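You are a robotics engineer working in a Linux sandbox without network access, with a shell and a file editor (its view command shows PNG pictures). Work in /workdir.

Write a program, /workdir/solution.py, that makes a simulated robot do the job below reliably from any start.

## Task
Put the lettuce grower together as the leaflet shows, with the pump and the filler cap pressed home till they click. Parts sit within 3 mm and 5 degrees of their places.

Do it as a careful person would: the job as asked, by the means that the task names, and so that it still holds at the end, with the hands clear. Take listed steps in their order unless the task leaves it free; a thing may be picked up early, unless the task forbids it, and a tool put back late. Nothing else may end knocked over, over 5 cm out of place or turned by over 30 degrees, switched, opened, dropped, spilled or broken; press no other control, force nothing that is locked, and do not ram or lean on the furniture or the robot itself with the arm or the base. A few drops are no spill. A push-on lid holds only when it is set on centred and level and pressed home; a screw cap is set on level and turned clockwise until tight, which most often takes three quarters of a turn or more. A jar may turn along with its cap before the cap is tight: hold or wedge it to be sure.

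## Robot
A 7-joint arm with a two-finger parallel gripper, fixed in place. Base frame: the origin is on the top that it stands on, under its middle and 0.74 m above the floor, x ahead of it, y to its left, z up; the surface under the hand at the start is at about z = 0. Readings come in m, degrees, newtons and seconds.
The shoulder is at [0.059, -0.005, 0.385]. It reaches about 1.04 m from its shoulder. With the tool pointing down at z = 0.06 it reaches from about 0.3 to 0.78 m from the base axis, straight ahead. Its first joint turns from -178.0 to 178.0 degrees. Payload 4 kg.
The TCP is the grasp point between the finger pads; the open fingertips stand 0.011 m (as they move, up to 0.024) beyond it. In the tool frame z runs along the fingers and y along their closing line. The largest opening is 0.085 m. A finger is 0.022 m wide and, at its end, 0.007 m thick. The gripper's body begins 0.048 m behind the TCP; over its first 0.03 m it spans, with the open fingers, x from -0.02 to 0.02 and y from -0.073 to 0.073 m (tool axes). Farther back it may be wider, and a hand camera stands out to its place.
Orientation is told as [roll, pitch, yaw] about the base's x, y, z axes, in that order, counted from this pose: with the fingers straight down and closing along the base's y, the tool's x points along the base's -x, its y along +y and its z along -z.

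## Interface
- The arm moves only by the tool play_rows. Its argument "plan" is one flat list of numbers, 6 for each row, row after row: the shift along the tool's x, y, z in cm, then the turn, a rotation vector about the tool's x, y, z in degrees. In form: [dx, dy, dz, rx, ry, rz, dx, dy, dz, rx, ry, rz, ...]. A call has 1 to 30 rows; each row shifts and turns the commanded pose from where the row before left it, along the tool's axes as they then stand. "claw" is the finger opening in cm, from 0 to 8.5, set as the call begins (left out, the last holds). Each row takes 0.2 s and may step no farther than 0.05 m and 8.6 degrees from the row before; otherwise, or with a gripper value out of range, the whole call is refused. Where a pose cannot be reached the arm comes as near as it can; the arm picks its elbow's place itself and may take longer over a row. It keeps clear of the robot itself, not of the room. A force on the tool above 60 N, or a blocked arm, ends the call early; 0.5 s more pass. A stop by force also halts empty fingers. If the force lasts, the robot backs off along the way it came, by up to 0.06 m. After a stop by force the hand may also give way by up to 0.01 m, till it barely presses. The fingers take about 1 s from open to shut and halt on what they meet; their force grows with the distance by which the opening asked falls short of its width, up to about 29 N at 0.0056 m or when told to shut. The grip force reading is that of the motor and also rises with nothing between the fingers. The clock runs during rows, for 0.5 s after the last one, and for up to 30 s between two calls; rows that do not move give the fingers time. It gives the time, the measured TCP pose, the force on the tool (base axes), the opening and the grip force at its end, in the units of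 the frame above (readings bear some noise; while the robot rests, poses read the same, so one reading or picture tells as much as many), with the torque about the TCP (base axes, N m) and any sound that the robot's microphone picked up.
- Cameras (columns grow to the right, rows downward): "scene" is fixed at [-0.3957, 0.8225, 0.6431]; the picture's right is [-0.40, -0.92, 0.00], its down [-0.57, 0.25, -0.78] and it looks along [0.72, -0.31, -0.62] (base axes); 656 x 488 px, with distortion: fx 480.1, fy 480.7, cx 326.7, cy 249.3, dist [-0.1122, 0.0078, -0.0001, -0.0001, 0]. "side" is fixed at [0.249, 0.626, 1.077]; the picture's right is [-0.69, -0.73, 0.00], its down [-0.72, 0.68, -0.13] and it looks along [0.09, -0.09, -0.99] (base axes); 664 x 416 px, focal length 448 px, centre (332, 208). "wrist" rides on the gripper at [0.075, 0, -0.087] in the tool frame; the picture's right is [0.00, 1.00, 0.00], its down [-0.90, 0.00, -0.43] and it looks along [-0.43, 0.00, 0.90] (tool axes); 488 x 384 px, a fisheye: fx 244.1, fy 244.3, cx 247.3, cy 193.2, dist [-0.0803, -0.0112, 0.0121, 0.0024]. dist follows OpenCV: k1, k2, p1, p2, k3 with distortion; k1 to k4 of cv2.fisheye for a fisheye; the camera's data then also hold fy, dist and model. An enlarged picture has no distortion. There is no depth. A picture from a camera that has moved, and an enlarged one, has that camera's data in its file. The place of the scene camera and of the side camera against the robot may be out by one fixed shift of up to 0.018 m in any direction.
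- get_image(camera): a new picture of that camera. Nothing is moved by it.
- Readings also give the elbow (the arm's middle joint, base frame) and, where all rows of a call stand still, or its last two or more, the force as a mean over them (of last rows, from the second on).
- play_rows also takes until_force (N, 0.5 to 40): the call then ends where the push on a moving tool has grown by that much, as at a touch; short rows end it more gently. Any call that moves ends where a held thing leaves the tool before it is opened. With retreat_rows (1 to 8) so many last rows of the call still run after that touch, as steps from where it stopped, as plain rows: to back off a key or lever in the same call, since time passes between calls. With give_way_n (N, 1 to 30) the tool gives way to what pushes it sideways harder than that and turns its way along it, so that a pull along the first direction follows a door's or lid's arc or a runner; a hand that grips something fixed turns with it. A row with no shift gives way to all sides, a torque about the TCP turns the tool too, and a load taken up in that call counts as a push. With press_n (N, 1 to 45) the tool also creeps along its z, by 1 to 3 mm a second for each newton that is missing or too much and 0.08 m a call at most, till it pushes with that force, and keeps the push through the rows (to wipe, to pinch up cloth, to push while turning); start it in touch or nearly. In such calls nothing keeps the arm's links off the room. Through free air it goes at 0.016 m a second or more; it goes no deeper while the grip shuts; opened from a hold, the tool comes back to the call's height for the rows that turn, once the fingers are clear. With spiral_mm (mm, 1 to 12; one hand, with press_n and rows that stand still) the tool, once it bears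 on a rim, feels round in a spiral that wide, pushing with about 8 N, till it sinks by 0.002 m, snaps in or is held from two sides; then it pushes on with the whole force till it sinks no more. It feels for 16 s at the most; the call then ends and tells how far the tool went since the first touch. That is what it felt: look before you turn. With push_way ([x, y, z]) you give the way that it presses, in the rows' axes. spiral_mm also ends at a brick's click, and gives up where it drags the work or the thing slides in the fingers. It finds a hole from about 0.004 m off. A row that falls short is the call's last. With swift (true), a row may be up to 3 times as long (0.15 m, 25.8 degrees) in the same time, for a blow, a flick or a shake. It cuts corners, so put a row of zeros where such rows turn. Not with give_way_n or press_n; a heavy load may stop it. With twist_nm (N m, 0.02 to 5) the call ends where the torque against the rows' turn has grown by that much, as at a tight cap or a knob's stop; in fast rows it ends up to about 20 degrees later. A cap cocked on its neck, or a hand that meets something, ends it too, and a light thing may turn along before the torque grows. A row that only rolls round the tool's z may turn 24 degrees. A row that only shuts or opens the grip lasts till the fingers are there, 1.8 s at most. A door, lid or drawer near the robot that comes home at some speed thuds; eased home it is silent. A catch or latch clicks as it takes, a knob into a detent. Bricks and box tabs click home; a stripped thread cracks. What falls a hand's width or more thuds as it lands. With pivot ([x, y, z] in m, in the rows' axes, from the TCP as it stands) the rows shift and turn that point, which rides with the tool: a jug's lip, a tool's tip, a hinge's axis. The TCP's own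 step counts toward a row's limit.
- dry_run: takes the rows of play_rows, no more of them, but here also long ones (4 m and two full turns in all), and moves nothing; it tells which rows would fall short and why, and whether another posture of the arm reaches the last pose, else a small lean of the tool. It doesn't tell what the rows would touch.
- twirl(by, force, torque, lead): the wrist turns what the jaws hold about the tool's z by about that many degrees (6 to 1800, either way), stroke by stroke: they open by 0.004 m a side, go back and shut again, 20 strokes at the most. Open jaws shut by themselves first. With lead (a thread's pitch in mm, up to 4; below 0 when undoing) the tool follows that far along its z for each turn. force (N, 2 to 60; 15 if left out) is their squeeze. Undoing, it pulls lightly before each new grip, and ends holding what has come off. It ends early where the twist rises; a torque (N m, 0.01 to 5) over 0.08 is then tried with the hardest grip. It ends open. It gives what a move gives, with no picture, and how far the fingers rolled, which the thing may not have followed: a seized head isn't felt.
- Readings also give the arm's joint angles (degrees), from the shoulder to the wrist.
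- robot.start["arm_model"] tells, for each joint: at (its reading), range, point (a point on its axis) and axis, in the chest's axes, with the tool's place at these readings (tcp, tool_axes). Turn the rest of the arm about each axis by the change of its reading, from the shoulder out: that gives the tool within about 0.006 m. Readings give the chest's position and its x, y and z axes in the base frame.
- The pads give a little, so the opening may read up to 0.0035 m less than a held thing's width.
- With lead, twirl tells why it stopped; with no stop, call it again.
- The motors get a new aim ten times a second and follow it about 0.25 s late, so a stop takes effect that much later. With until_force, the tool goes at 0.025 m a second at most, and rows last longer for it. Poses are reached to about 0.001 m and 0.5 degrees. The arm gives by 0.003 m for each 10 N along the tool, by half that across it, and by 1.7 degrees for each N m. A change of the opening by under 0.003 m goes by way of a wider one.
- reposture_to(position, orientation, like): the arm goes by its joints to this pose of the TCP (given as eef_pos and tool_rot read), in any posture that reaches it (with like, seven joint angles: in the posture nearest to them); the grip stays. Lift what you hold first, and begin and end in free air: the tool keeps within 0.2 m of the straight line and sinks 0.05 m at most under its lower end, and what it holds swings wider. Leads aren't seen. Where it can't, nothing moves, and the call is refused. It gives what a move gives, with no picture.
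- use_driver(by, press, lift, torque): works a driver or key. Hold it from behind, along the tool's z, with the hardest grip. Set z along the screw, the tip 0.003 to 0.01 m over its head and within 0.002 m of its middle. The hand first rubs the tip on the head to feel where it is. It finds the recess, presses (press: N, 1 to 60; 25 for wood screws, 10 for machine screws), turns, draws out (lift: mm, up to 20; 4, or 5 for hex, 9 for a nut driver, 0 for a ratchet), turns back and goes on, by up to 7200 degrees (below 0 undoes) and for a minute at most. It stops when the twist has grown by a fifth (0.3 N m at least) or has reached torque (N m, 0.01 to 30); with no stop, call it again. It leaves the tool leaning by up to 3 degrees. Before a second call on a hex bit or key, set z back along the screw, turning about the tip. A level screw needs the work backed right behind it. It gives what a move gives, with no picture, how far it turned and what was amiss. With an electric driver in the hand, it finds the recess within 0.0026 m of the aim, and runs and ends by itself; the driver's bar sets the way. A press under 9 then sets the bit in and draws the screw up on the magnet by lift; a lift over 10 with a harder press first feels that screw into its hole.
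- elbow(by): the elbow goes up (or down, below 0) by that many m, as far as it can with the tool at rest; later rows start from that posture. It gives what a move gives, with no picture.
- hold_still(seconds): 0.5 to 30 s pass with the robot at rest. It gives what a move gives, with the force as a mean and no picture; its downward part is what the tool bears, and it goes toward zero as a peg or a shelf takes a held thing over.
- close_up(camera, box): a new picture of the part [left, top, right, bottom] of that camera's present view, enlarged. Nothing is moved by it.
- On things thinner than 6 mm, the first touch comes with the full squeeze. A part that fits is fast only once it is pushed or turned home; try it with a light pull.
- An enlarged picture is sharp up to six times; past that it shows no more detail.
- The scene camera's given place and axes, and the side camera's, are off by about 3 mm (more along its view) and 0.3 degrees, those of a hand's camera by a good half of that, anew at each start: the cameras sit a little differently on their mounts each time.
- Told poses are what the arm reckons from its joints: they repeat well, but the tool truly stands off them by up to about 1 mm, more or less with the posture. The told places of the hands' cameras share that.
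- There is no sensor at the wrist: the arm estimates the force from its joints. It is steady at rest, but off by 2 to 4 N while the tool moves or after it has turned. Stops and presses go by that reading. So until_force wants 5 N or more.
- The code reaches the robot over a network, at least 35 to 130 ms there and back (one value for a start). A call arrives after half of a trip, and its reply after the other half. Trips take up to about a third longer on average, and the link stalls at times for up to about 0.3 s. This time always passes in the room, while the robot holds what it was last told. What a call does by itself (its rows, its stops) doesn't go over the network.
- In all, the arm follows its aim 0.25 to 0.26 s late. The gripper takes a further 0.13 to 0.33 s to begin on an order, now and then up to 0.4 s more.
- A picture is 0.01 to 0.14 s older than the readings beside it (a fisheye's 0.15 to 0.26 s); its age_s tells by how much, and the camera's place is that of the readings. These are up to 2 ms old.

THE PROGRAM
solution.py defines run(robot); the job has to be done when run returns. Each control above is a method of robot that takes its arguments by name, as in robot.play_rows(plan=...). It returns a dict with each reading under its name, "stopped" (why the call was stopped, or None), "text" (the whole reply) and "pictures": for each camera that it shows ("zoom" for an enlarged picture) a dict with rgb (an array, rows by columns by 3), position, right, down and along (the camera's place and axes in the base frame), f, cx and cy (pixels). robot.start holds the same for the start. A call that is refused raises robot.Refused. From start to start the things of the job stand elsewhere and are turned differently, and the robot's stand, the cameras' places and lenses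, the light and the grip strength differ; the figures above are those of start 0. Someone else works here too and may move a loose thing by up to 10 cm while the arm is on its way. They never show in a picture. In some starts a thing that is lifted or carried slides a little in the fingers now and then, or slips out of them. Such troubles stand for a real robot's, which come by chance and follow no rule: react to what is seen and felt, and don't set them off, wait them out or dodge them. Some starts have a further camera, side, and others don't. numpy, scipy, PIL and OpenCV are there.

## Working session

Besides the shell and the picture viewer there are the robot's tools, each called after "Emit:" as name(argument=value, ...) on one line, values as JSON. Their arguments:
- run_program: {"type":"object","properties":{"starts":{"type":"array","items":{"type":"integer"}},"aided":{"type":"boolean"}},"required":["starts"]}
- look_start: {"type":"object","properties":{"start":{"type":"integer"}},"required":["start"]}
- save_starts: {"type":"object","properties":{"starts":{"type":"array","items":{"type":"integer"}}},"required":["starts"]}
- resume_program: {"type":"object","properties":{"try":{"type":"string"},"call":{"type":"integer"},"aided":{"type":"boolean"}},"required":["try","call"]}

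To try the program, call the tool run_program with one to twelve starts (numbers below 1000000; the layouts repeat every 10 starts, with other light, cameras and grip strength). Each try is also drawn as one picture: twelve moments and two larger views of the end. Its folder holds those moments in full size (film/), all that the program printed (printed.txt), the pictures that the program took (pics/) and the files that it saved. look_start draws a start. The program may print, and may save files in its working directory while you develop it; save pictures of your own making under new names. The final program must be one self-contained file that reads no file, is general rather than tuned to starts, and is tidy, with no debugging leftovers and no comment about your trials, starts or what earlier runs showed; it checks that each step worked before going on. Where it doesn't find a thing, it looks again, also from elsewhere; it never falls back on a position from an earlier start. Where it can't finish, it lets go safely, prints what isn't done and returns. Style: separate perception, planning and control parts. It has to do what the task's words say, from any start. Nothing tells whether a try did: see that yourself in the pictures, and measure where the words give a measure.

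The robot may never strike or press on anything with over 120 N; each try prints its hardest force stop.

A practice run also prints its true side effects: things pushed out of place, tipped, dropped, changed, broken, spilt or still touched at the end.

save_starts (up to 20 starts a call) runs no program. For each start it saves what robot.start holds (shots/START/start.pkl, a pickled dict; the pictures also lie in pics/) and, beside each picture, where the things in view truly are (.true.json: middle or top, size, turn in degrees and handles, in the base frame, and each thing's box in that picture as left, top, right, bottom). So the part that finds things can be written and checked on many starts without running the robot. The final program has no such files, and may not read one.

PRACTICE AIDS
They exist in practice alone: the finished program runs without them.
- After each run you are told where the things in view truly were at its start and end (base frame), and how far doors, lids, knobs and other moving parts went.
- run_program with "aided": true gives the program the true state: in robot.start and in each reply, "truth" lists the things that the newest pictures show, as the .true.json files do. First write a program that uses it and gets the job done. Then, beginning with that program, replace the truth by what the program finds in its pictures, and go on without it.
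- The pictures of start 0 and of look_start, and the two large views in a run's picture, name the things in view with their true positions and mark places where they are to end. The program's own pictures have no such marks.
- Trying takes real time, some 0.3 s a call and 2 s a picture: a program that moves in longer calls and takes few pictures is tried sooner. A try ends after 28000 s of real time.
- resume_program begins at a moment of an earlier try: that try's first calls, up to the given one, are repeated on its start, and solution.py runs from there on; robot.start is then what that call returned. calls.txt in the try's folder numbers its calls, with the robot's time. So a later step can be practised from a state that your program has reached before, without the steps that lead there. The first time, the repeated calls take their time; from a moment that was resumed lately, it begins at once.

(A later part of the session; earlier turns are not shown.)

```bash
cd /workdir; cat src/b_perception.py
```

```text
# =============================================================================
# Perception
# =============================================================================

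class View:
    """One picture of the wrist camera, with the state of the hand when it was taken."""

    def __init__(self, picture, tool, width, mount):
        self.picture, self.tool, self.width, self.mount = picture, tool, width, mount
        axes = np.stack([picture["right"], picture["down"], picture["along"]], 1)
        self.told = Pose(axes, 1000 * np.asarray(picture["position"]))
        self.focal = picture["f"]
        self.fisheye = picture.get("model") == "fisheye"
        self.rgb = cv2.GaussianBlur(np.asarray(picture["rgb"], np.float32), (0, 0), 0.8)
        self.log = np.log(self.rgb + 25)
        self.blockers = finger_boxes(width).at(tool)
        self.colours = {}

    @property
    def mount_frame(self):
        return Pose(self.tool.R, self.told.p)

    @property
    def camera(self):
        return self.told.nudged(self.mount_frame, self.mount)

    def project(self, points):
        x, y, z = np.moveaxis(self.camera.inverse().apply(points), -1, 0)
        if self.fisheye:
            radius = np.hypot(x, y) + 1e-9
            angle = np.minimum(np.arctan2(radius, z), 1.4)
            scale = angle * np.polyval([*self.picture["dist"][3::-1], 1], angle ** 2) / radius
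        else:
            scale = 1 / np.maximum(z, 1.0)
        return np.stack([self.picture["cx"] - 0.5 + self.focal * x * scale,
                         self.picture["cy"] - 0.5
                         + self.picture.get("fy", self.focal) * y * scale], -1)

    def frames(self, points):
        """Which of the points fall within the picture."""
        pixels = self.project(points)
        size = np.array(self.rgb.shape[1::-1])
        inside = ((pixels > 3) & (pixels < size - 4)).all(-1)
        if self.fisheye:
            inside &= np.linalg.norm(pixels - size / 2, axis=-1) < 0.48 * size.max()
        return inside

    def sees(self, points, others=NO_BOXES):
        seen = self.frames(points)
        seen[seen] = ~(self.blockers + others).hide(self.camera.p, points[seen])
        return seen

    def match(self, colour, points):
        """How well the picture matches a colour at a two-dimensional array of points."""
        if colour not in self.colours:
            self.colours[colour] = colour_map(self, colour)
        return self.sample(self.colours[colour], points)

    def sample(self, image, points):
        """The image's values at a two-dimensional array of points in space."""
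        return read_pixels(image, self.project(points))


def read_pixels(image, pixels):
    pixels = pixels.astype(np.float32)
    return cv2.remap(image, pixels[..., 0], pixels[..., 1], cv2.INTER_LINEAR,
                     borderMode=cv2.BORDER_REPLICATE)


@dataclass(eq=False)
class Sighting:
    """A fitted pose and how well the pictures bear it out."""
    pose: Pose
    support: float = 0.0        # share of the visible outline that lies on an edge
    firmness: float = 0.0       # the same share, for the motion that the edges show least
    seen: float = 0.0           # share of the outline that is in view
    mount: np.ndarray = field(default_factory=lambda: np.zeros(6))

    @property
    def weight(self):
        return (self.support + self.firmness / 2) * ramp(self.seen, -0.1, 0.7)

    def good(self, support=0.6):
        return self.support >= support and self.firmness >= support / 2 and self.seen >= 0.15


def silhouette(outline, pose, view, others):
    """Visible points on an outline's silhouette, their outward normals and their share."""
    eye = view.camera.p
    points = pose.apply(outline.points)
    if outline.breadth * view.focal < 3 * np.linalg.norm(points[0] - eye):
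        return points[:0], points[:0], 0
    sight = unit(points - eye)
    axis = unit(sight.mean(0))
    across = unit(np.cross(axis, view.told.R[:, 0]))
    plane = np.stack([across, np.cross(axis, across)], 1)

    def flatten(things):
        rays = unit(things - eye)
        return rays @ plane / np.maximum(rays @ axis, 0.05)[:, None]

    hull = cv2.convexHull(flatten(points).astype(np.float32), returnPoints=False)[:, 0]
    loop = np.append(hull, hull[0])
    chords = np.linalg.norm(np.diff(sight[loop], axis=0), axis=1)
    arc = np.append(0, np.cumsum(chords + 1e-9))
    count = int(np.clip(arc[-1] * view.focal / 4, 8, 160))
    stations = (np.arange(count) + 0.5) * arc[-1] / count
    side = np.searchsorted(arc, stations) - 1
    start, end = points[loop[side]], points[loop[side + 1]]
    spots = start + (end - start) * ((stations - arc[side]) / np.diff(arc)[side])[:, None]
    normals = unit(np.cross(end - start, spots - eye))
    normals *= -np.sign(normals @ axis)[:, None]
    margin = 2.5 * np.linalg.norm(spots - eye, axis=1, keepdims=True) / min(view.focal, 300)
    seen = view.sees(spots + margin * normals, others) & view.sees(spots - margin * normals, others)
    for piece in outline.merges_with:
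        sides = ConvexHull(flatten(pose.apply(piece.points))).equations
        seen &= (flatten(spots + normals) @ sides[:, :2].T + sides[:, 2] > 0).any(1)
    return spots[seen], normals[seen], count


def edge_strength(change, cue):
    """How strongly a change of colour, taken from outside to inside, answers a cue."""
    if cue is not ANY_EDGE:
        return change @ np.array(cue, np.float32)
    shade = change.mean(-1, keepdims=True)
    return np.sqrt(shade[..., 0] ** 2 + 3 * ((change - shade) ** 2).sum(-1))


def find_edges(view, spots, normals, cue, reach):
    """Looks along the normals for edges.

    Gives their offsets in pixels (nan where there is none) and the rate at which
    each spot's image moves along its normal as the spot moves in space.
    """
    pixels = view.project(spots)
    rates = np.stack([view.project(spots + 0.1 * step) - pixels for step in np.eye(3)], 2) * 10
    along = unit((rates @ np.cross(normals, spots - view.camera.p)[..., None])[..., 0])
    outward = np.stack([along[:, 1], -along[:, 0]], 1)
    gradient = (outward[:, None] @ rates)[:, 0]
    sign = np.sign((gradient * normals).sum(1))[:, None]
    outward, gradient = outward * sign, gradient * sign
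    span = max(2.5, reach * np.median(np.linalg.norm(gradient, axis=1)))
    steps = np.arange(-np.ceil(span) - 1.5, np.ceil(span) + 1.6, 0.5)
    lines = pixels[:, None] + steps[:, None] * outward[:, None]
    profile = sum(read_pixels(view.rgb, lines + shift * along[:, None])
                  for shift in (-1.5, 0, 1.5)) / 3
    profile /= profile.mean(1, keepdims=True) + 25
    strength = edge_strength(profile[:, :-4] - profile[:, 4:], cue)
    steps = steps[2:-2]
    before, peak, after = strength[:, :-2], strength[:, 1:-1], strength[:, 2:]
    merit = np.where((peak >= before) & (peak > after) & (peak > 0.045), peak, 0)
    merit = merit * np.exp(-0.5 * (steps[1:-1] / span) ** 2)
    best = (np.arange(len(spots)), merit.argmax(1))
    curve = np.minimum((before - 2 * peak + after)[best], -1e-6)
    offsets = steps[1:-1][best[1]] + 0.25 * (before - after)[best] / curve
    return np.where(merit[best] > 0, offsets, np.nan), gradient


def twist_rates(gradient, spots, frame):
    """The image motion of the spots for each of a frame's three shifts and three turns."""
    return np.hstack([gradient @ frame.R,
                      np.radians(np.cross(spots - frame.p, gradient) @ frame.R)])


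ON_A_LEVEL = (10, 10, 0, 0, 0, 10)
MOUNT_PLAY = (2.5, 2.5, 2.5, 0.01, 0.01, 0.1)


def fit(outlines, pose, views, play=ON_A_LEVEL, frame=None, others=NO_BOXES,
        reaches=(4, 2.5, 1.5, 1.5), mount_play=(0,) * 6):
    """Moves a pose till its outlines lie on the pictures' edges.

    play tells how far it is expected to shift and turn in the frame, and
    mount_play how far the camera may sit off its told place on the hand.
    """
    frame = frame or pose
    spread = np.array([*play, *mount_play], float)
    free = spread > 0
    stiffness = np.diag(1 / spread[free] ** 2)
    change, fitted = np.zeros(12), pose
    for reach in reaches:
        offsets, rates, slack, total = [], [], [], 0
        for view, outline in itertools.product(views, outlines):
            spots, normals, count = silhouette(outline, fitted, view, others)
            total += count
            if len(spots) < 3:
                continue
            offset, gradient = find_edges(view, spots, normals, outline.cue, reach)
            rate = np.hstack([twist_rates(gradient, spots, frame),
                              -twist_rates(gradient, spots, view.mount_frame)])
            offsets.append(offset - rate[:, 6:] @ change[6:])
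            rates.append(rate[:, free])
            slack.append(np.maximum(1.0, 0.55 * np.linalg.norm(gradient, axis=1)))
        if not offsets:
            return Sighting(pose)
        offsets, rates, slack = np.concatenate(offsets), np.vstack(rates), np.concatenate(slack)
        found, offsets = np.isfinite(offsets), np.nan_to_num(offsets)
        step = np.zeros(free.sum())
        for _ in range(5):
            miss = (offsets - rates @ step) / slack
            weight = found / (1 + (miss / (0.6 * reach)) ** 2) ** 2 / slack ** 2
            step = np.linalg.solve(rates.T @ (rates * weight[:, None]) + stiffness,
                                   rates.T @ (weight * offsets) - stiffness @ change[free])
        change[free] += step
        fitted = pose.nudged(frame, change[:6])
    on_edge = found & (np.abs(offsets - rates @ step) < slack)
    rates = rates / slack[:, None]
    shown = rates[on_edge].T @ rates[on_edge]
    firmness = np.linalg.eigvals(np.linalg.solve(rates.T @ rates + stiffness, shown + stiffness))
    return Sighting(fitted, on_edge.mean(), firmness.real.min(), len(offsets) / total, change[6:])


def twist_grid(*axes):
    """Every combination of six ranges, each given as (limit, step) or as 0."""
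    ranges = [np.arange(-(a[0] // a[1]), a[0] // a[1] + 1) * a[1] if a else [0.0] for a in axes]
    return np.array(list(itertools.product(*ranges)), float)


def sweep(outlines, pose, views, twists, frame=None, others=NO_BOXES, depth=2.0):
    """The contrast across the outlines, from 0 to 1, for each trial twist of a pose."""
    frame = frame or pose
    turns = frame.R @ rotation(twists[:, 3:])
    origins = frame.apply(twists[:, :3])[:, None]
    score, count = np.zeros(len(twists)), 1
    for view, outline in itertools.product(views, outlines):
        spots, normals, _ = silhouette(outline, pose, view, others)
        if len(spots) < 3:
            continue
        spots, normals = spots[::2], normals[::2]
        inner, outer = (
            view.sample(view.log, frame.inverse().apply(spots + way * normals)
                        @ turns.transpose(0, 2, 1) + origins) for way in (-depth, depth))
        score += np.tanh(edge_strength(inner - outer, outline.cue) / 0.25).sum(1)
        count += len(spots)
    return score / count


def level_frame(kind, pose):
    return Pose.level(*pose.apply(kind.middle), pose.yaw)


def locate(kind, pose, views, span=10, turn=8, others=NO_BOXES):
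    """Finds a part that has been shifted on its level by a few mm and degrees from a pose."""
    outlines, frame, turns = kind.outlines_at(pose), level_frame(kind, pose), kind.has_heading(pose)
    twists = twist_grid((span, 2), (span, 2), 0, 0, 0, turns and (turn, 1.5))
    best = twists[sweep(outlines[:5], pose, views, twists, frame, others).argmax()]
    return fit(outlines, pose.nudged(frame, best), views, (10, 10, 0, 0, 0, 10 * turns),
               frame.moved(frame.R @ best[:3]), others)


def locate_freely(kind, pose, views, others=NO_BOXES):
    """Finds a part near a pose that may also be raised or tilted; it takes views from two sides."""
    outlines, spins = kind.outlines_at(pose), bool(kind.period)
    for step in (4.0, 2.0):
        shift, turn = (3 * step, step), (2 * step * 60 / max(20, kind.size[0], kind.size[2] / 2), 0)
        turn = (turn[0], turn[0] / 2)
        for twists in (twist_grid(shift, shift, shift, 0, 0, 0),
                       twist_grid(0, 0, (step, step), turn, turn, spins and turn)):
            frame = pose @ Pose(p=kind.middle)
            score = sweep(outlines[:5], pose, views, twists, frame, others, depth=step * 0.75)
            pose = pose.nudged(frame, twists[(score - 0.001 * np.abs(twists).sum(1)).argmax()])
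    return fit(outlines, pose, views, (5, 5, 5, 5, 5, 5 * spins), pose @ Pose(p=kind.middle), others)


def locate_in_seat(kind, seat, views, others):
    """Finds a part that is within a few mm and degrees of its seat."""
    return fit(kind.outlines, seat, views, (3, 3, 3, 2, 2, 2 * bool(kind.period)), others=others)


def is_seated(kind, seat, pose):
    """Whether a fitted pose is at the seat, as nearly as the camera can tell."""
    top = kind.size[2] * UP
    shift = pose.apply(top) - seat.apply(top)
    tilt = np.degrees(np.arccos(min(1.0, pose.R[:, 2] @ seat.R[:, 2])))
    return np.hypot(*shift[:2]) < 4.5 and abs(shift[2]) < 3.3 and tilt < (3 if kind.period else 5)


def locate_in_hand(kind, pose, views, wide):
    """Finds a held part, which may have slid or turned between the pads."""
    pads = views[0].tool @ Pose(p=(0, 0, fingertip(views[0].width) - 8))
    if wide:
        far = 30 if kind.period else 12
        twists = twist_grid((far, 2), 0, (far, 2), 0, (10, 2.5), 0)
        score = sweep(kind.outlines[:5], pose, views, twists, pads, depth=1.5)
        pose = pose.nudged(pads, twists[(score - 0.003 * np.linalg.norm(twists, axis=1)).argmax()])
    return fit(kind.outlines, pose, views, play=(3, 1, 3, 0.5, 3, 0.5), frame=pads)


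def colour_map(view, colour):
    """How well each pixel matches the colour of a kind of part, from 0 to 1."""
    red, green, blue = np.moveaxis(np.log(view.rgb + 4), -1, 0)
    u, v, light = green - red, blue - red, (red + green) / 2
    wood = (np.abs(u + 0.27) < 0.15) & (v < -0.5) & (light > 3.5)
    light = light - (np.median(light[wood]) if wood.any() else 4.8)
    plain = ramp(v, -0.58, -0.42) * ramp(u, 0.18, 0.08) * ramp(v, 0.2, 0.08)
    if colour == "blue":
        return ramp(v, -0.05, 0.2) * ramp(u - v, 0.1, -0.05)
    if colour == "green":
        return ramp(u, 0.0, 0.2) * ramp(u - v, 0.3, 0.6)
    if colour == "brown":
        return ramp(light, -0.3, -0.7) * ramp(u, -0.12, -0.25)
    if colour == "grey":
        return plain * ramp(light, 0.3, -0.1)
    return plain * ramp(light, -0.9, -0.4)


@dataclass
class Area:
    """A rectangle of the table to search in."""
    frame: Pose
    half_x: float
    half_y: float

    def covers(self, point):
        return (np.abs(self.frame.inverse().apply(point)[:2]) < (self.half_x, self.half_y)).all()


class Map:
    """A grid of cells over an area, on a level plane."""

    def __init__(self, area, z, cell):
        self.cell = cell
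        x, y = np.meshgrid(*[np.arange(-half, half + cell / 2, cell)
                             for half in (area.half_x, area.half_y)])
        self.points = area.frame.at_height(z).apply(np.stack([x, y, 0 * x], -1))

    def seen_in(self, view, others=NO_BOXES):
        """Which cells a picture shows, and not from too flat an angle."""
        seen = unit(view.camera.p - self.points)[..., 2] > 0.5
        seen[seen] = view.sees(self.points[seen], others)
        return seen

    def peaks(self, score, spacing, count, least):
        size = 2 * int(spacing / self.cell) + 1
        tops = (score >= cv2.dilate(score, np.ones((size, size), np.uint8))) & (score > least)
        cells = np.argwhere(tops)
        return [tuple(cell) for cell in cells[np.argsort(-score[tops])[:count]]]


def patch_kernel(half, cell, yaw):
    """A pattern that answers to a colour within a disc or an oblong, but not around it."""
    reach = int((np.linalg.norm(half) + 25) / cell)
    x, y = np.meshgrid(*[np.arange(-reach, reach + 1) * cell] * 2)
    if half[0] != half[1]:
        c, s = np.cos(np.radians(yaw)), np.sin(np.radians(yaw))
        outside = np.maximum(np.abs(c * x + s * y) - half[0], np.abs(c * y - s * x) - half[1])
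    else:
        outside = np.hypot(x, y) - half[0]
    body, border = outside < 0, (outside > 5) & (outside < 20)
    return (body / body.sum() - border / border.sum()).astype(np.float32)


def colour_patches(kind, views, area, z, others):
    """Level poses on a plane at which a patch has a part's colour and footprint."""
    plane, half = Map(area, z, cell=4), kind.size[:2]
    seen = [plane.seen_in(view, others) for view in views]
    match = sum(view.match(kind.colour, plane.points) * mask
                for view, mask in zip(views, seen)) / np.maximum(sum(seen), 1)
    yaws = np.arange(0, 180, 6) if kind.period else [0]
    scores = np.stack([cv2.filter2D(match.astype(np.float32), -1, patch_kernel(half, 4, yaw))
                       for yaw in yaws])
    turns = area.frame.yaw + np.array(yaws)[scores.argmax(0)]
    return [Pose.level(*plane.points[cell], turns[cell])
            for cell in plane.peaks(scores.max(0), half[1], 3 * KIT[kind] + 3, least=0.15)]


def coloured_candidates(kind, views, area, foot, others):
    """Rough poses at which a part may stand, by its colour."""
    z = foot + kind.size[2] * (1 if kind.period or kind is DOME else 0.6)
    return [patch.at_height(foot) @ Pose.level(0, 0, 0, flip)
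            for patch in colour_patches(kind, views, area, z, others)
            for flip in ((0, 180) if kind.period else (0,))]


def bar_score(views, feet, axes, others):
    """How well the pictures show two edges a post's width apart along each axis from a foot."""
    points = feet[:, None] + np.linspace(0.1, 0.95, 8)[:, None] * POST.size[2] * axes[:, None]
    total, count = 0, 4
    for view in views:
        sideways = unit(np.cross(points - view.camera.p, axes[:, None]))
        edges = [edge_strength(view.sample(view.log, points + (offset - 3) * sideways)
                               - view.sample(view.log, points + (offset + 3) * sideways), ANY_EDGE)
                 for offset in (-10.5, 10.5)]
        seen = view.sees(points, others)
        total, count = total + (np.tanh(np.minimum(*edges) / 0.15) * seen).sum(1), count + seen.sum(1)
    return total / count


def upright_bar_candidates(kind, views, area, foot, others):
    """Rough poses at which the post may stand."""
    plane = Map(area, foot, cell=4)
    score = np.concatenate([bar_score(views, feet, UP[None], others)
                            for feet in np.array_split(plane.points.reshape(-1, 3), 12)])
    score = score.reshape(plane.points.shape[:2]).astype(np.float32)
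    return [Pose.level(*plane.points[cell], yaw)
            for cell in plane.peaks(score, 20, 8, least=0.25) for yaw in (0, 45, 90, 135)]


def shifted(image, step):
    return cv2.warpAffine(image, np.hstack([np.eye(2), step[:, None]]), image.shape[1::-1])


def bar_lines(view, area, others):
    """Level poses on the board along whose x axes a picture shows a bar, or a bar in front of them."""
    plane = Map(area, BOARD_TOP, cell=3)
    picture = cv2.GaussianBlur(view.sample(view.log, plane.points), (0, 0), 0.7)
    slopes = np.stack([cv2.Sobel(picture, -1, *order, scale=0.25) for order in ((1, 0), (0, 1))], -1)
    bare = cv2.erode(plane.seen_in(view, others).astype(np.float32), np.ones((5, 5)))
    yaws, scores = np.arange(0, 180, 4), []
    for yaw in yaws:
        along, across = rotation(yaw * UP)[:2, :2].T.astype(np.float32)
        edges = bare * np.tanh((edge_strength(slopes @ across, ANY_EDGE)
                                - 2 * edge_strength(slopes @ along, ANY_EDGE)).clip(0) / 0.06)
        for step in (1, 3, 9):
            edges = (shifted(edges, -step * along) + edges + shifted(edges, step * along)) / 3
        scores.append(np.max([np.minimum(shifted(edges, half * across), shifted(edges, -half * across))
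                              for half in (3, 4, 5, 6)], axis=0))
    turns = area.frame.yaw + yaws[np.argmax(scores, 0)]
    return [Pose.level(*plane.points[cell], turns[cell])
            for cell in plane.peaks(np.max(scores, 0), 60, 4, least=0.3)]


def slanting_bar_candidates(views, area, others):
    """Rough poses at which the post may lie or lean, the likeliest first."""
    slides, angles = (grid.reshape(-1, 1) for grid in np.meshgrid(
        np.arange(-200, 201, 10), np.radians(np.arange(0, 180.1, 2.5))))
    found = []
    for view in views:
        for line in bar_lines(view, area, others):
            way, sight = line.R[:, 0], view.camera.p - line.p
            rise = unit(sight - sight @ way * way)
            feet = line.p + slides * way + 7 * rise / rise[2]
            axes = np.cos(angles) * way + np.sin(angles) * rise
            score = bar_score(views, feet, axes, others)
            axis, foot = axes[score.argmax()], feet[score.argmax()]
            found.append((score.max(), Pose(tipped(bearing(axis), np.degrees(np.arccos(axis[2]))), foot)))
    return [pose for _, pose in sorted(found, key=lambda entry: -entry[0])]


def colour_share(kind, pose, views):
    """How much of the part's inside has its colour."""
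    if kind.colour == "metal":
        return 1.0
    inside = pose.apply(kind.swatch)
    shares = [view.match(kind.colour, inside[None])[0][view.sees(inside)]
              for view in views]
    shares = np.concatenate(shares)
    return shares.mean() if len(shares) else 0.0


def is_hidden(kind, pose, view, others):
    """Whether other things stand between the camera and much of a part."""
    return others.hide(view.camera.p, pose.apply(kind.points)).mean() > 0.4


def plausible(kind, sighting, views, solids, support):
    """Whether a sighting shows well, has the part's colour and is not inside something else."""
    return (sighting.good(support) and kind.solid.at(sighting.pose).gap(solids) > -8
            and (sighting.support > 0.75 or colour_share(kind, sighting.pose, views) > 0.3))


def search(kind, views, area, foot=BOARD_TOP, others=NO_BOXES):
    """Every sighting of a standing part of this kind in an area, best first."""
    candidates = upright_bar_candidates if kind.colour == "metal" else coloured_candidates
    sightings = [locate(kind, pose, views, turn=22 if kind is POST else 6, others=others)
                 for pose in candidates(kind, views, area, foot, others)]
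    kept = []
    for sighting in sorted(sightings, key=lambda s: -s.weight * colour_share(kind, s.pose, views)):
        if all(sighting.pose.apart(k.pose)[0] > 1.5 * kind.size[1] for k in kept):
            kept.append(sighting)
    return kept


def locate_post(pose, views, others):
    """Finds the post near a pose; where it does not stand, any of its sides may be up."""
    if pose.tilt < 1:
        return locate(POST, pose, views, others=others)
    spins = [rotation(spin * UP) for spin in (0, 90)]
    best = max((locate_freely(POST, pose @ Pose(spin), views, others) for spin in spins),
               key=lambda sighting: sighting.weight)
    level, middle = tipped(bearing(best.pose.R[:, 2]), 90), best.pose.apply(POST.middle)
    flat = max((locate(POST, POST.resting(level @ spin, np.append(middle[:2], BOARD_TOP)), views,
                       others=others) for spin in spins), key=lambda sighting: sighting.weight)
    return flat if abs(best.pose.tilt - 90) < 6 and flat.weight > best.weight - 0.15 else best


def find_post(views, floors, others):
    """Sightings of the post standing on a floor, lying or leaning, the best first."""
    found = [sighting for floor in floors[:-1]
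             for sighting in search(POST, views, floor, floor.frame.p[2], others)[:1]]
    strip = replace(floors[-2], half_x=floors[-1].half_x)
    found += [locate_post(pose, views, others)
              for pose in slanting_bar_candidates(views, strip, others)[:6] if pose.tilt > 5]
    return sorted((sighting for sighting in found if plausible(POST, sighting, views, others, 0.4)),
                  key=lambda sighting: -sighting.weight)


def resting_axes(kind, heading):
    """The ways in which a part may rest on a level; a long one runs along the heading."""
    if kind.period:
        return [tipped(heading + turn + flip, 0) for turn in (-3, 0, 3) for flip in (0, 180)]
    return [tipped(0, 0), tipped(0, 180), *(tipped(turn, kind.lying) for turn in range(0, 360, 15))]


def leaning_axes(kind, heading):
    """The ways in which a part may lean on something."""
    if kind.period:
        return [rotation(tilt * rotation(way * UP)[0]) @ axes
                for axes in resting_axes(kind, heading)[2:4] for tilt in (8, 16, 25)
                for way in range(0, 360, 45)]
    return [tipped(turn, tilt) for tilt in range(15, 180, 15)
            for turn in np.linspace(0, 360, int(19 * np.sin(np.radians(tilt))) + 2)[1:]]


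def best_placed(kind, poses, shifts, views, others, count):
    """Those few of the poses that match the pictures best, each at its best shift."""
    scored = []
    for pose in poses:
        frame = Pose(p=pose.apply(kind.middle))
        score = sweep(kind.outlines_at(pose)[:5], pose, views, shifts, frame, others, depth=3)
        scored.append((score.max(), pose.nudged(frame, shifts[score.argmax()])))
    return [pose for _, pose in sorted(scored, key=lambda entry: -entry[0])[:count]]


def merit(kind, sighting, views):
    """How likely a sighting is to be the part."""
    return (sighting.support * ramp(sighting.seen, 0, 0.45) * (kind.lowest(sighting.pose) > -4)
            + 0.3 * colour_share(kind, sighting.pose, views))


def find_resting(kind, patch, views, others):
    """The best sighting of a part that rests, any way up, on the level of a pose and near it."""
    poses = [kind.resting(axes, patch.p) for axes in resting_axes(kind, patch.yaw)]
    poses = best_placed(kind, poses, twist_grid((21, 3), (21, 3), 0, 0, 0, 0), views, others, 5)
    return max((locate(kind, pose, views, span=4, others=others) for pose in poses),
               key=lambda sighting: merit(kind, sighting, views))


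def find_leaning(kind, patch, views, others):
    """The best sighting of a part that leans, at any height, near a pose."""
    poses = [Pose(axes, patch.p - axes @ kind.middle) for axes in leaning_axes(kind, patch.yaw)]
    shifts = twist_grid((20, 5), (20, 5), (30, 6), 0, 0, 0)
    poses = best_placed(kind, [pose.moved(30 * UP) for pose in poses], shifts, views, others, 5)
    return max((locate_freely(kind, pose, views, others) for pose in poses),
               key=lambda sighting: merit(kind, sighting, views))


def fallen_patches(kind, views, floors, solids, trail):
    """Level poses at which a part may have fallen, each with a sighting, the likeliest first."""
    found = []
    for number, floor in enumerate(floors):
        z = floor.frame.p[2]
        for patch in colour_patches(kind, views, floor, z + min(kind.size), solids):
            if not any(higher.covers(patch.p) for higher in floors[:number]):
                sighting = find_resting(kind, patch.at_height(z), views, solids)
                distance = min((np.linalg.norm(patch.p - spot) for spot in trail), default=0)
                found.append((distance / 800 - merit(kind, sighting, views), patch.at_height(z), sighting))
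    return [entry[1:] for entry in sorted(found, key=lambda entry: entry[0])]


def identify(kind, patch, views, solids):
    """How a part lies or leans near a pose on a floor, from close pictures from two sides."""
    resting = find_resting(kind, patch, views, solids)
    if resting.support > 0.8:
        return resting
    leaning = find_leaning(kind, patch, views, solids)
    return leaning if merit(kind, leaning, views) > merit(kind, resting, views) + 0.15 else resting


def way_up(kind, pose, view):
    """Settles which way up a hollow part stands, by whether the inner edge of its mouth shows."""
    upright, inverted = sorted((pose, kind.flipped(pose)), key=lambda either: either.tilt)
    mouth = fit([kind.mouth], inverted, [view], play=(1, 1, 0, 0, 0, 0))
    note("mouth " + kind.name, mouth, [view], [kind.mouth])
    return inverted if mouth.support > 0.55 else upright
```

```bash
cd /workdir; sed -n 1,400p src/d_control.py
```

```text
# =============================================================================
# Control
# =============================================================================

class Arm:
    """Moves the arm and the fingers, and keeps the robot's latest readings."""

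    def __init__(self, robot):
        self.robot = robot
        self.kinematics = Kinematics(robot.start)
        self.reply = robot.start
        self.aim = self.tool
        self.clicked = False

    @property
    def tool(self):
        turn = Rotation.from_euler("xyz", self.reply["tool_rot"], degrees=True).as_matrix()
        return Pose(turn @ FINGERS_DOWN, 1000 * np.array(self.reply["eef_pos"]))

    @property
    def width(self):
        return 1000 * self.reply["width"]

    @property
    def joints(self):
        return np.array(self.reply["joint angles"])

    def play(self, rows, width=None, **options):
        """Plays rows; tells whether all of them ran."""
        if width is not None:
            options["claw"] = float(np.clip(width, 0, MAX_OPENING)) / 10
        for first in range(0, len(rows), 30):
            plan = [round(float(value), 5) for row in rows[first:first + 30] for value in row]
            self.reply = self.robot.play_rows(plan=plan, **options)
            self.clicked |= any(word in str(self.reply.get("heard")) for word in ("snap", "click"))
            if self.reply["stopped"]:
                self.aim = self.tool
                return False
        return True

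    def rows_to(self, goal, step):
        shift, turn = goal.p - self.aim.p, rotation_vector(self.aim.R.T @ goal.R)
        count = int(np.ceil(max(np.linalg.norm(shift) / step, np.linalg.norm(turn) / 8.4) - 1e-3))
        rows = [[*(shift @ self.aim.R @ rotation(turn * i / count) / (10 * count)), *(turn / count)]
                for i in range(count)]
        self.aim = goal
        return rows

    def follow(self, legs, step=45.0, **options):
        """Passes through the poses of each leg, with a short rest after each leg."""
        rows = []
        for leg in legs:
            moves = [row for pose in leg for row in self.rows_to(pose, step)]
            rows += moves + [[0] * 6] * bool(moves)
        return self.play(rows + [[0] * 6], **options)

    def settle(self, goal):
        """Brings the tool to a near pose as exactly as it can."""
        for _ in range(3):
            self.aim = self.tool
            distance, angle = self.aim.apart(goal)
            if distance < 0.35 and angle < 0.25:
                break
            if not self.follow([[goal]], step=20):
                return False
        return True

    def feel_to(self, goal, force, step=2.0):
        """Creeps to a pose; tells whether it got there without meeting anything."""
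        return self.play(self.rows_to(goal, step) + [[0] * 6], until_force=force)

    def feel_round(self):
        """Feels in a spiral for the hole whose rim the held part stands on."""
        self.play([[0] * 6] * 3, press_n=9, spiral_mm=4, push_way=(-self.aim.R[2]).tolist())
        self.aim = self.tool

    def rest(self):
        self.play([[0] * 6])

    def set_fingers(self, width):
        self.play([[0] * 6], width)

    def reposture(self, goal, joints):
        """Goes to a pose by the joints; tells whether the robot found a way."""
        angles = Rotation.from_matrix(goal.R @ FINGERS_DOWN).as_euler("xyz", degrees=True)
        try:
            self.reply = self.robot.reposture_to(position=(goal.p / 1000).tolist(),
                                                 orientation=angles.tolist(), like=joints.tolist())
        except self.robot.Refused:
            return False
        self.rest()
        self.aim = self.tool
        return True


class Eye:
    """Takes pictures with the wrist camera."""

    def __init__(self, arm):
        self.arm = arm
        self.mount = np.zeros(6)

    def view_of(self, picture):
        return View(picture, self.arm.tool, self.arm.width, self.mount)

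    def look(self):
        return self.view_of(self.arm.robot.get_image(camera="wrist")["pictures"]["wrist"])

    def zoom(self, view, points):
        """An enlarged picture of the points and what lies round them."""
        pixels, size = view.project(points), np.array(view.rgb.shape[1::-1])
        half = np.clip(0.6 * np.ptp(pixels, axis=0).max() + 8, 40, 150)
        centre = np.clip((pixels.min(0) + pixels.max(0)) / 2, half, size - half)
        box = [int(value) for value in (*(centre - half), *(centre + half))]
        return self.view_of(self.arm.robot.close_up(camera="wrist", box=box)["pictures"]["zoom"])


class Pilot:
    """Takes the hand, and what it holds, safely from place to place."""

    def __init__(self, arm, world):
        self.arm, self.world = arm, world

    def body(self):
        if self.world.held:
            return laden_hand(self.world.held.kind, self.world.in_hand, self.arm.width)
        return hand_boxes(self.arm.width)

    def has_lost_hold(self):
        return bool(self.world.held) and self.arm.width < 4

    def check_hold(self):
        if self.has_lost_hold():
            raise Mishap(f"the {self.world.held.kind.name} has left the fingers")

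    def follow(self, legs, **options):
        arrived = self.arm.follow(legs, step=30 if self.world.held else 45, **options)
        self.check_hold()
        if not arrived or self.arm.tool.apart(legs[-1][-1])[0] > 12:
            self.arm.aim = self.arm.tool
            raise Mishap(f"the arm stopped short: {self.arm.reply['stopped']}")

    def lift_to(self, z):
        self.follow([[self.arm.tool.at_height(z)]])

    def rise(self):
        arm = self.arm
        if arm.aim.p[2] < CRUISE_HEIGHT - 5:
            self.follow(plan_rise(arm.kinematics, arm.joints, arm.aim, self.body(),
                                  self.world.obstacles()))

    def fly_to(self, goal, joints, splits=2):
        """Goes by the joints, high over everything, to a pose at cruising height or above."""
        arm = self.arm
        self.rise()
        if not arm.reposture(goal, joints):
            halfway = (arm.joints + joints) / 2
            stop = arm.kinematics.forward(halfway)[0]
            stop = stop.at_height(max(stop.p[2], CRUISE_HEIGHT))
            if not splits:
                raise Mishap("the arm finds no way to change its posture")
            self.fly_to(stop, halfway, splits - 1)
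            self.fly_to(goal, joints, splits - 1)
        self.check_hold()

    def plan_trip(self, goal):
        arm = self.arm
        return next(trips(arm.kinematics, arm.joints, arm.aim, goal, self.body(),
                          self.world.obstacles()), None)

    def take(self, trip, **options):
        """Makes a trip; the part of its last descent that is among the things goes by feel."""
        if trip.station:
            self.fly_to(trip.station, trip.station_joints)
        *legs, (goal,) = trip.legs
        depth = min(CROSSING_HEIGHT - self.body().at(goal).lowest(), legs[-1][-1].p[2] - goal.p[2])
        if depth < 8:
            return self.follow(trip.legs, **options)
        self.follow([*legs, [goal.moved(depth * UP)]], **options)
        if not self.arm.feel_to(goal, force=12, step=5):
            self.lift_to(goal.p[2] + depth + 20)
            raise Blocked("something is in the way")
        self.arm.rest()

    def travel(self, goal):
        trip = self.plan_trip(goal)
        if trip is None:
            raise Mishap("there is no clear path")
        self.take(trip)


class Scout:
    """Takes the camera about and keeps what is known of the world up to date."""

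    def __init__(self, arm, pilot, world):
        self.arm, self.pilot, self.world = arm, pilot, world
        self.eye = Eye(arm)

    def look_at(self, target, turns, height=CRUISE_HEIGHT):
        """A picture of a spot from the first of the hand's turns at which it can get near."""
        for pull, turn in itertools.product((0, 60, 120, 200), turns):
            goal = viewpoint(target, azimuth(target) + turn, height)
            reach = np.clip(radius(goal.p), 250 + pull, 700 - pull)
            trip = self.pilot.plan_trip(Pose(goal.R, polar(azimuth(goal.p), reach, height)))
            if trip:
                self.pilot.take(trip)
                break
        return self.eye.look()

    def look_round(self, kind, pose):
        """Close pictures of a part from two sides."""
        middle = pose.apply(kind.middle)
        clearance = max(85, 0.9 * kind.size[0], 0.6 * kind.size[2])
        height = max(190, pose.apply(kind.points)[:, 2].max() + clearance)
        return [self.look_at(middle, turns, height) for turns in ((-60, -90, -30), (-180, -150, -210))]

    def tour(self, spots, height=CRUISE_HEIGHT):
        """Pictures of spots from high up."""
        return [self.look_at(spot, (-150, -90), height) for spot in sorted(spots, key=azimuth)]

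    def find_tank(self):
        """Looks about, farther and farther from where the hand is, till the tank shows."""
        ahead = azimuth(self.arm.tool.p)
        angles = sorted(range(-120, 121, 40), key=lambda angle: abs(wrap(angle - ahead)))
        for angle in (None, *angles):
            view = self.eye.look() if angle is None else self.look_at(polar(angle, 480, 0), (-90, 0), 430)
            found = search(TANK, [view], Area(Pose(p=view.camera.p), 520, 520))
            if found and found[0].good(0.45):
                self.world.tank = self.world.first_tank = found[0].pose
                return
        raise Mishap("the tank is nowhere to be seen")

    def calibrate(self):
        """Learns how the camera sits on the hand by seeing the tank from several sides."""
        centre = self.world.tank.apply(TANK.size[2] * UP)
        views = [self.look_at(centre, [turn], 215) for turn in (-290, -210, -130, -50)]
        rough = locate(TANK, self.world.tank, views)
        sighting = fit(TANK.outlines, rough.pose, views, reaches=(6, 4, 2.5, 1.5, 1.5),
                       mount_play=MOUNT_PLAY)
        note("calibrate", sighting, views, TANK.outlines)
        if not sighting.good(0.5):
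            raise Mishap("the tank does not show clearly")
        self.eye.mount += sighting.mount
        self.world.tank = self.world.first_tank = sighting.pose

    def recognise(self, views):
        """Lists the parts that stand on the board."""
        world = self.world
        world.parts = []
        for kind in (DECK, HOOD, CAP, PUMP, BASKET, POD, DOME, POST):
            found = [sighting for sighting in search(kind, views, world.board(margin=40), others=STAND)
                     if plausible(kind, sighting, views, world.obstacles(), 0.25)]
            for sighting in found[:KIT[kind]]:
                note("survey " + kind.name, sighting, views, kind.outlines)
                world.parts.append(Part(kind, sighting.pose))

    def survey(self):
        """Finds the tank and the parts, roughly at first and again once the camera is known."""
        self.find_tank()
        views = self.tour(self.world.on_board(BOARD_SIGHTS))
        self.recognise(views)
        self.calibrate()
        self.recognise(views)
        self.world.surveyed = True

    def close_looks(self, part):
        """A picture from here; for the standing post also one from the side and two of its top."""
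        views = [self.eye.look()]
        if part.kind is POST and POST.stands(part.pose):
            here, top = self.arm.aim, part.pose.apply(circle(18, POST.size[2]))
            side = here.R[:, 1] * -np.sign(here.R[:2, 1] @ (here.p - SHOULDER)[:2])
            views.append(self.eye.zoom(views[0], top))
            self.pilot.follow([[here.moved(85 * side)]])
            views.append(self.eye.look())
            views.append(self.eye.zoom(views[2], top))
            self.pilot.follow([[here]])
        return views

    def refind(self, part):
        """Updates a loose part's pose from close by; tells how far it was off."""
        kind, others, views = part.kind, self.world.solids(part), self.close_looks(part)
        if is_hidden(kind, part.pose, views[0], others):
            return 0.0
        sighting = locate(kind, part.pose, views, others=others)
        note("refind " + kind.name, sighting, views, kind.outlines_at(part.pose))
        if not plausible(kind, sighting, views, NO_BOXES, 0.38):
            area = Area(Pose(p=part.pose.p), 160, 160)
            found = [s for s in search(kind, views, area, others=others)
                     if plausible(kind, s, views, others, 0.6) and part.pose.tilt < 1]
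            if not found:
                raise Mishap(f"the {kind.name} is not where it was")
            sighting = min(found, key=lambda s: s.pose.apart(part.pose)[0])
            note("moved " + kind.name, sighting, views, kind.outlines)
        before, part.pose = part.pose, sighting.pose
        return kind.shift(before, part.pose)

    def between_fingers(self, part):
        """Whether the part is still where the fingers are about to close."""
        kind, views, others = part.kind, [self.eye.look()], self.world.solids(part)
        if is_hidden(kind, part.pose, views[0], others):
            return True
        if kind is POST:
            sighting = fit(POST.outlines, part.pose, views, play=(0, 1, 0, 0, 0, 0))
            note("between post", sighting, views, POST.outlines)
            return sighting.good(0.5)
        sighting = locate(kind, part.pose, views, others=others)
        note("between " + kind.name, sighting, views, kind.outlines_at(part.pose))
        if not sighting.good(0.38) or kind.shift(sighting.pose, part.pose) > 3.5:
            return False
        if views[0].tool.tilt > 150:
            part.pose = sighting.pose
        return True

    def refind_tank(self, views=(), least=0.0):
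        """Updates the tank's pose from its rim or, once that is covered, from the deck.

        A poor view is trusted only with a shift of more than least.
        """
        world = self.world
        deck = next(iter(world.fitted(DECK)), None)
        kind, pose = (DECK, deck.pose) if deck else (TANK, world.tank)
        others = NO_BOXES
        for part in world.fitted():
            if part is not deck:
                others += part.kind.solid.at(part.pose)
        if world.held and views:
            others += world.held.kind.solid.at(views[0].tool @ world.in_hand)
        outlines = DECK.outlines if deck else TANK.outlines[:3]
        sighting = fit(outlines, pose, views, play=(2, 2, 0, 0, 0, 1), others=others)
        note("base " + kind.name, sighting, views, outlines, others)
        if not sighting.good(0.45):
            beside = pose.apply((0, -130 if world.held else 0, kind.size[2]))
            views = [self.look_at(beside, turns) for turns in ((-60, -90), (-150, -180))]
            found = [locate(kind, pose, views), *search(kind, views, Area(pose, 260, 200), pose.p[2])]
            sighting = max((s for s in found if s.pose.apart(pose)[1] < 90), key=lambda s: s.support)
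            note("moved base " + kind.name, sighting, views, outlines)
            if not sighting.good(0.3):
                raise Mishap("the tank is not where it was")
        elif kind.shift(sighting.pose, pose) < least:
            return
        world.move_tank(sighting.pose @ pose.inverse() @ world.tank)

    def check_in_hand(self, view):
        """Updates the held part's pose in the fingers."""
        kind = self.world.held.kind
        pose = view.tool @ self.world.in_hand
        rough = locate_in_hand(kind, pose, [view], wide=True)
        note("rough " + kind.name, rough, [view], kind.outlines, was=pose)
        if kind in (DECK, HOOD):
            views = [view]
        elif kind is POST:
            views = [self.eye.zoom(view, rough.pose.apply(oblong(25, 25, 1, 0))), view]
        else:
            views = [self.eye.zoom(view, rough.pose.apply(kind.outlines[-1].points))]
        pads = Pose.level(*view.tool.p, view.tool.yaw)
        firm = fit(kind.outlines, pose, views, play=(3 * (kind is POST), 1, 0, 0.3, 0, 0.3), frame=pads)
        note("firm " + kind.name, firm, views, kind.outlines, was=pose)
        slid = max((locate_in_hand(kind, start, views, wide=False) for start in (pose, rough.pose)),
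                   key=lambda sighting: sighting.weight)
        note("held " + kind.name, slid, views, kind.outlines, was=pose)
        sighting = slid if kind in (DECK, HOOD) or slid.support > firm.support + 0.12 else firm
        if sighting.support > 0.4:
            self.world.in_hand = view.tool.inverse() @ sighting.pose

    def check_seat(self, part, step, from_here=False):
        """Whether a part sits in its seat; if not, it counts as loose where it shows, or as lost."""
        kind, world = part.kind, self.world
        part.pose, part.step = world.seat_of(step), None
        if from_here:
            views = self.close_looks(part)
        else:
            views = self.look_round(kind, part.pose)
            if kind is not DECK:
                self.refind_tank(views)
        seat = as_it_settles(kind, world.seat_of(step))
        others = world.solids(part) if kind is POST else NO_BOXES
        sighting = locate_in_seat(kind, seat, views, others)
        note("verify " + kind.name, sighting, views, kind.outlines, others, was=seat)
        if not from_here:
            free = locate_freely(kind, seat, views, others)
            note("free " + kind.name, free, views, kind.outlines, others, was=seat)
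            sighting = free if free.support > sighting.support + 0.1 else sighting
        shows = (sighting.support > 0.42 and (from_here or sighting.firmness > 0.21)
                 and colour_share(kind, sighting.pose, views) > 0.3)
        if kind is DECK and kind.shift(seat, sighting.pose) < 12:     # it may have nudged the tank
            seat = Pose.level(*sighting.pose.p[:2], seat.p[2], sighting.pose.yaw)
        if shows and is_seated(kind, seat, sighting.pose):
            if kind is DECK:
                world.move_tank(seat @ step.seat.inverse())
            part.pose, part.step = sighting.pose if kind is POST else seat, step
        elif from_here:
            return self.check_seat(part, step)
        elif shows:
            part.pose = sighting.pose
        else:
            world.lose(part)
        return part.step is step

    def examine(self, kind, patch, pose):
```

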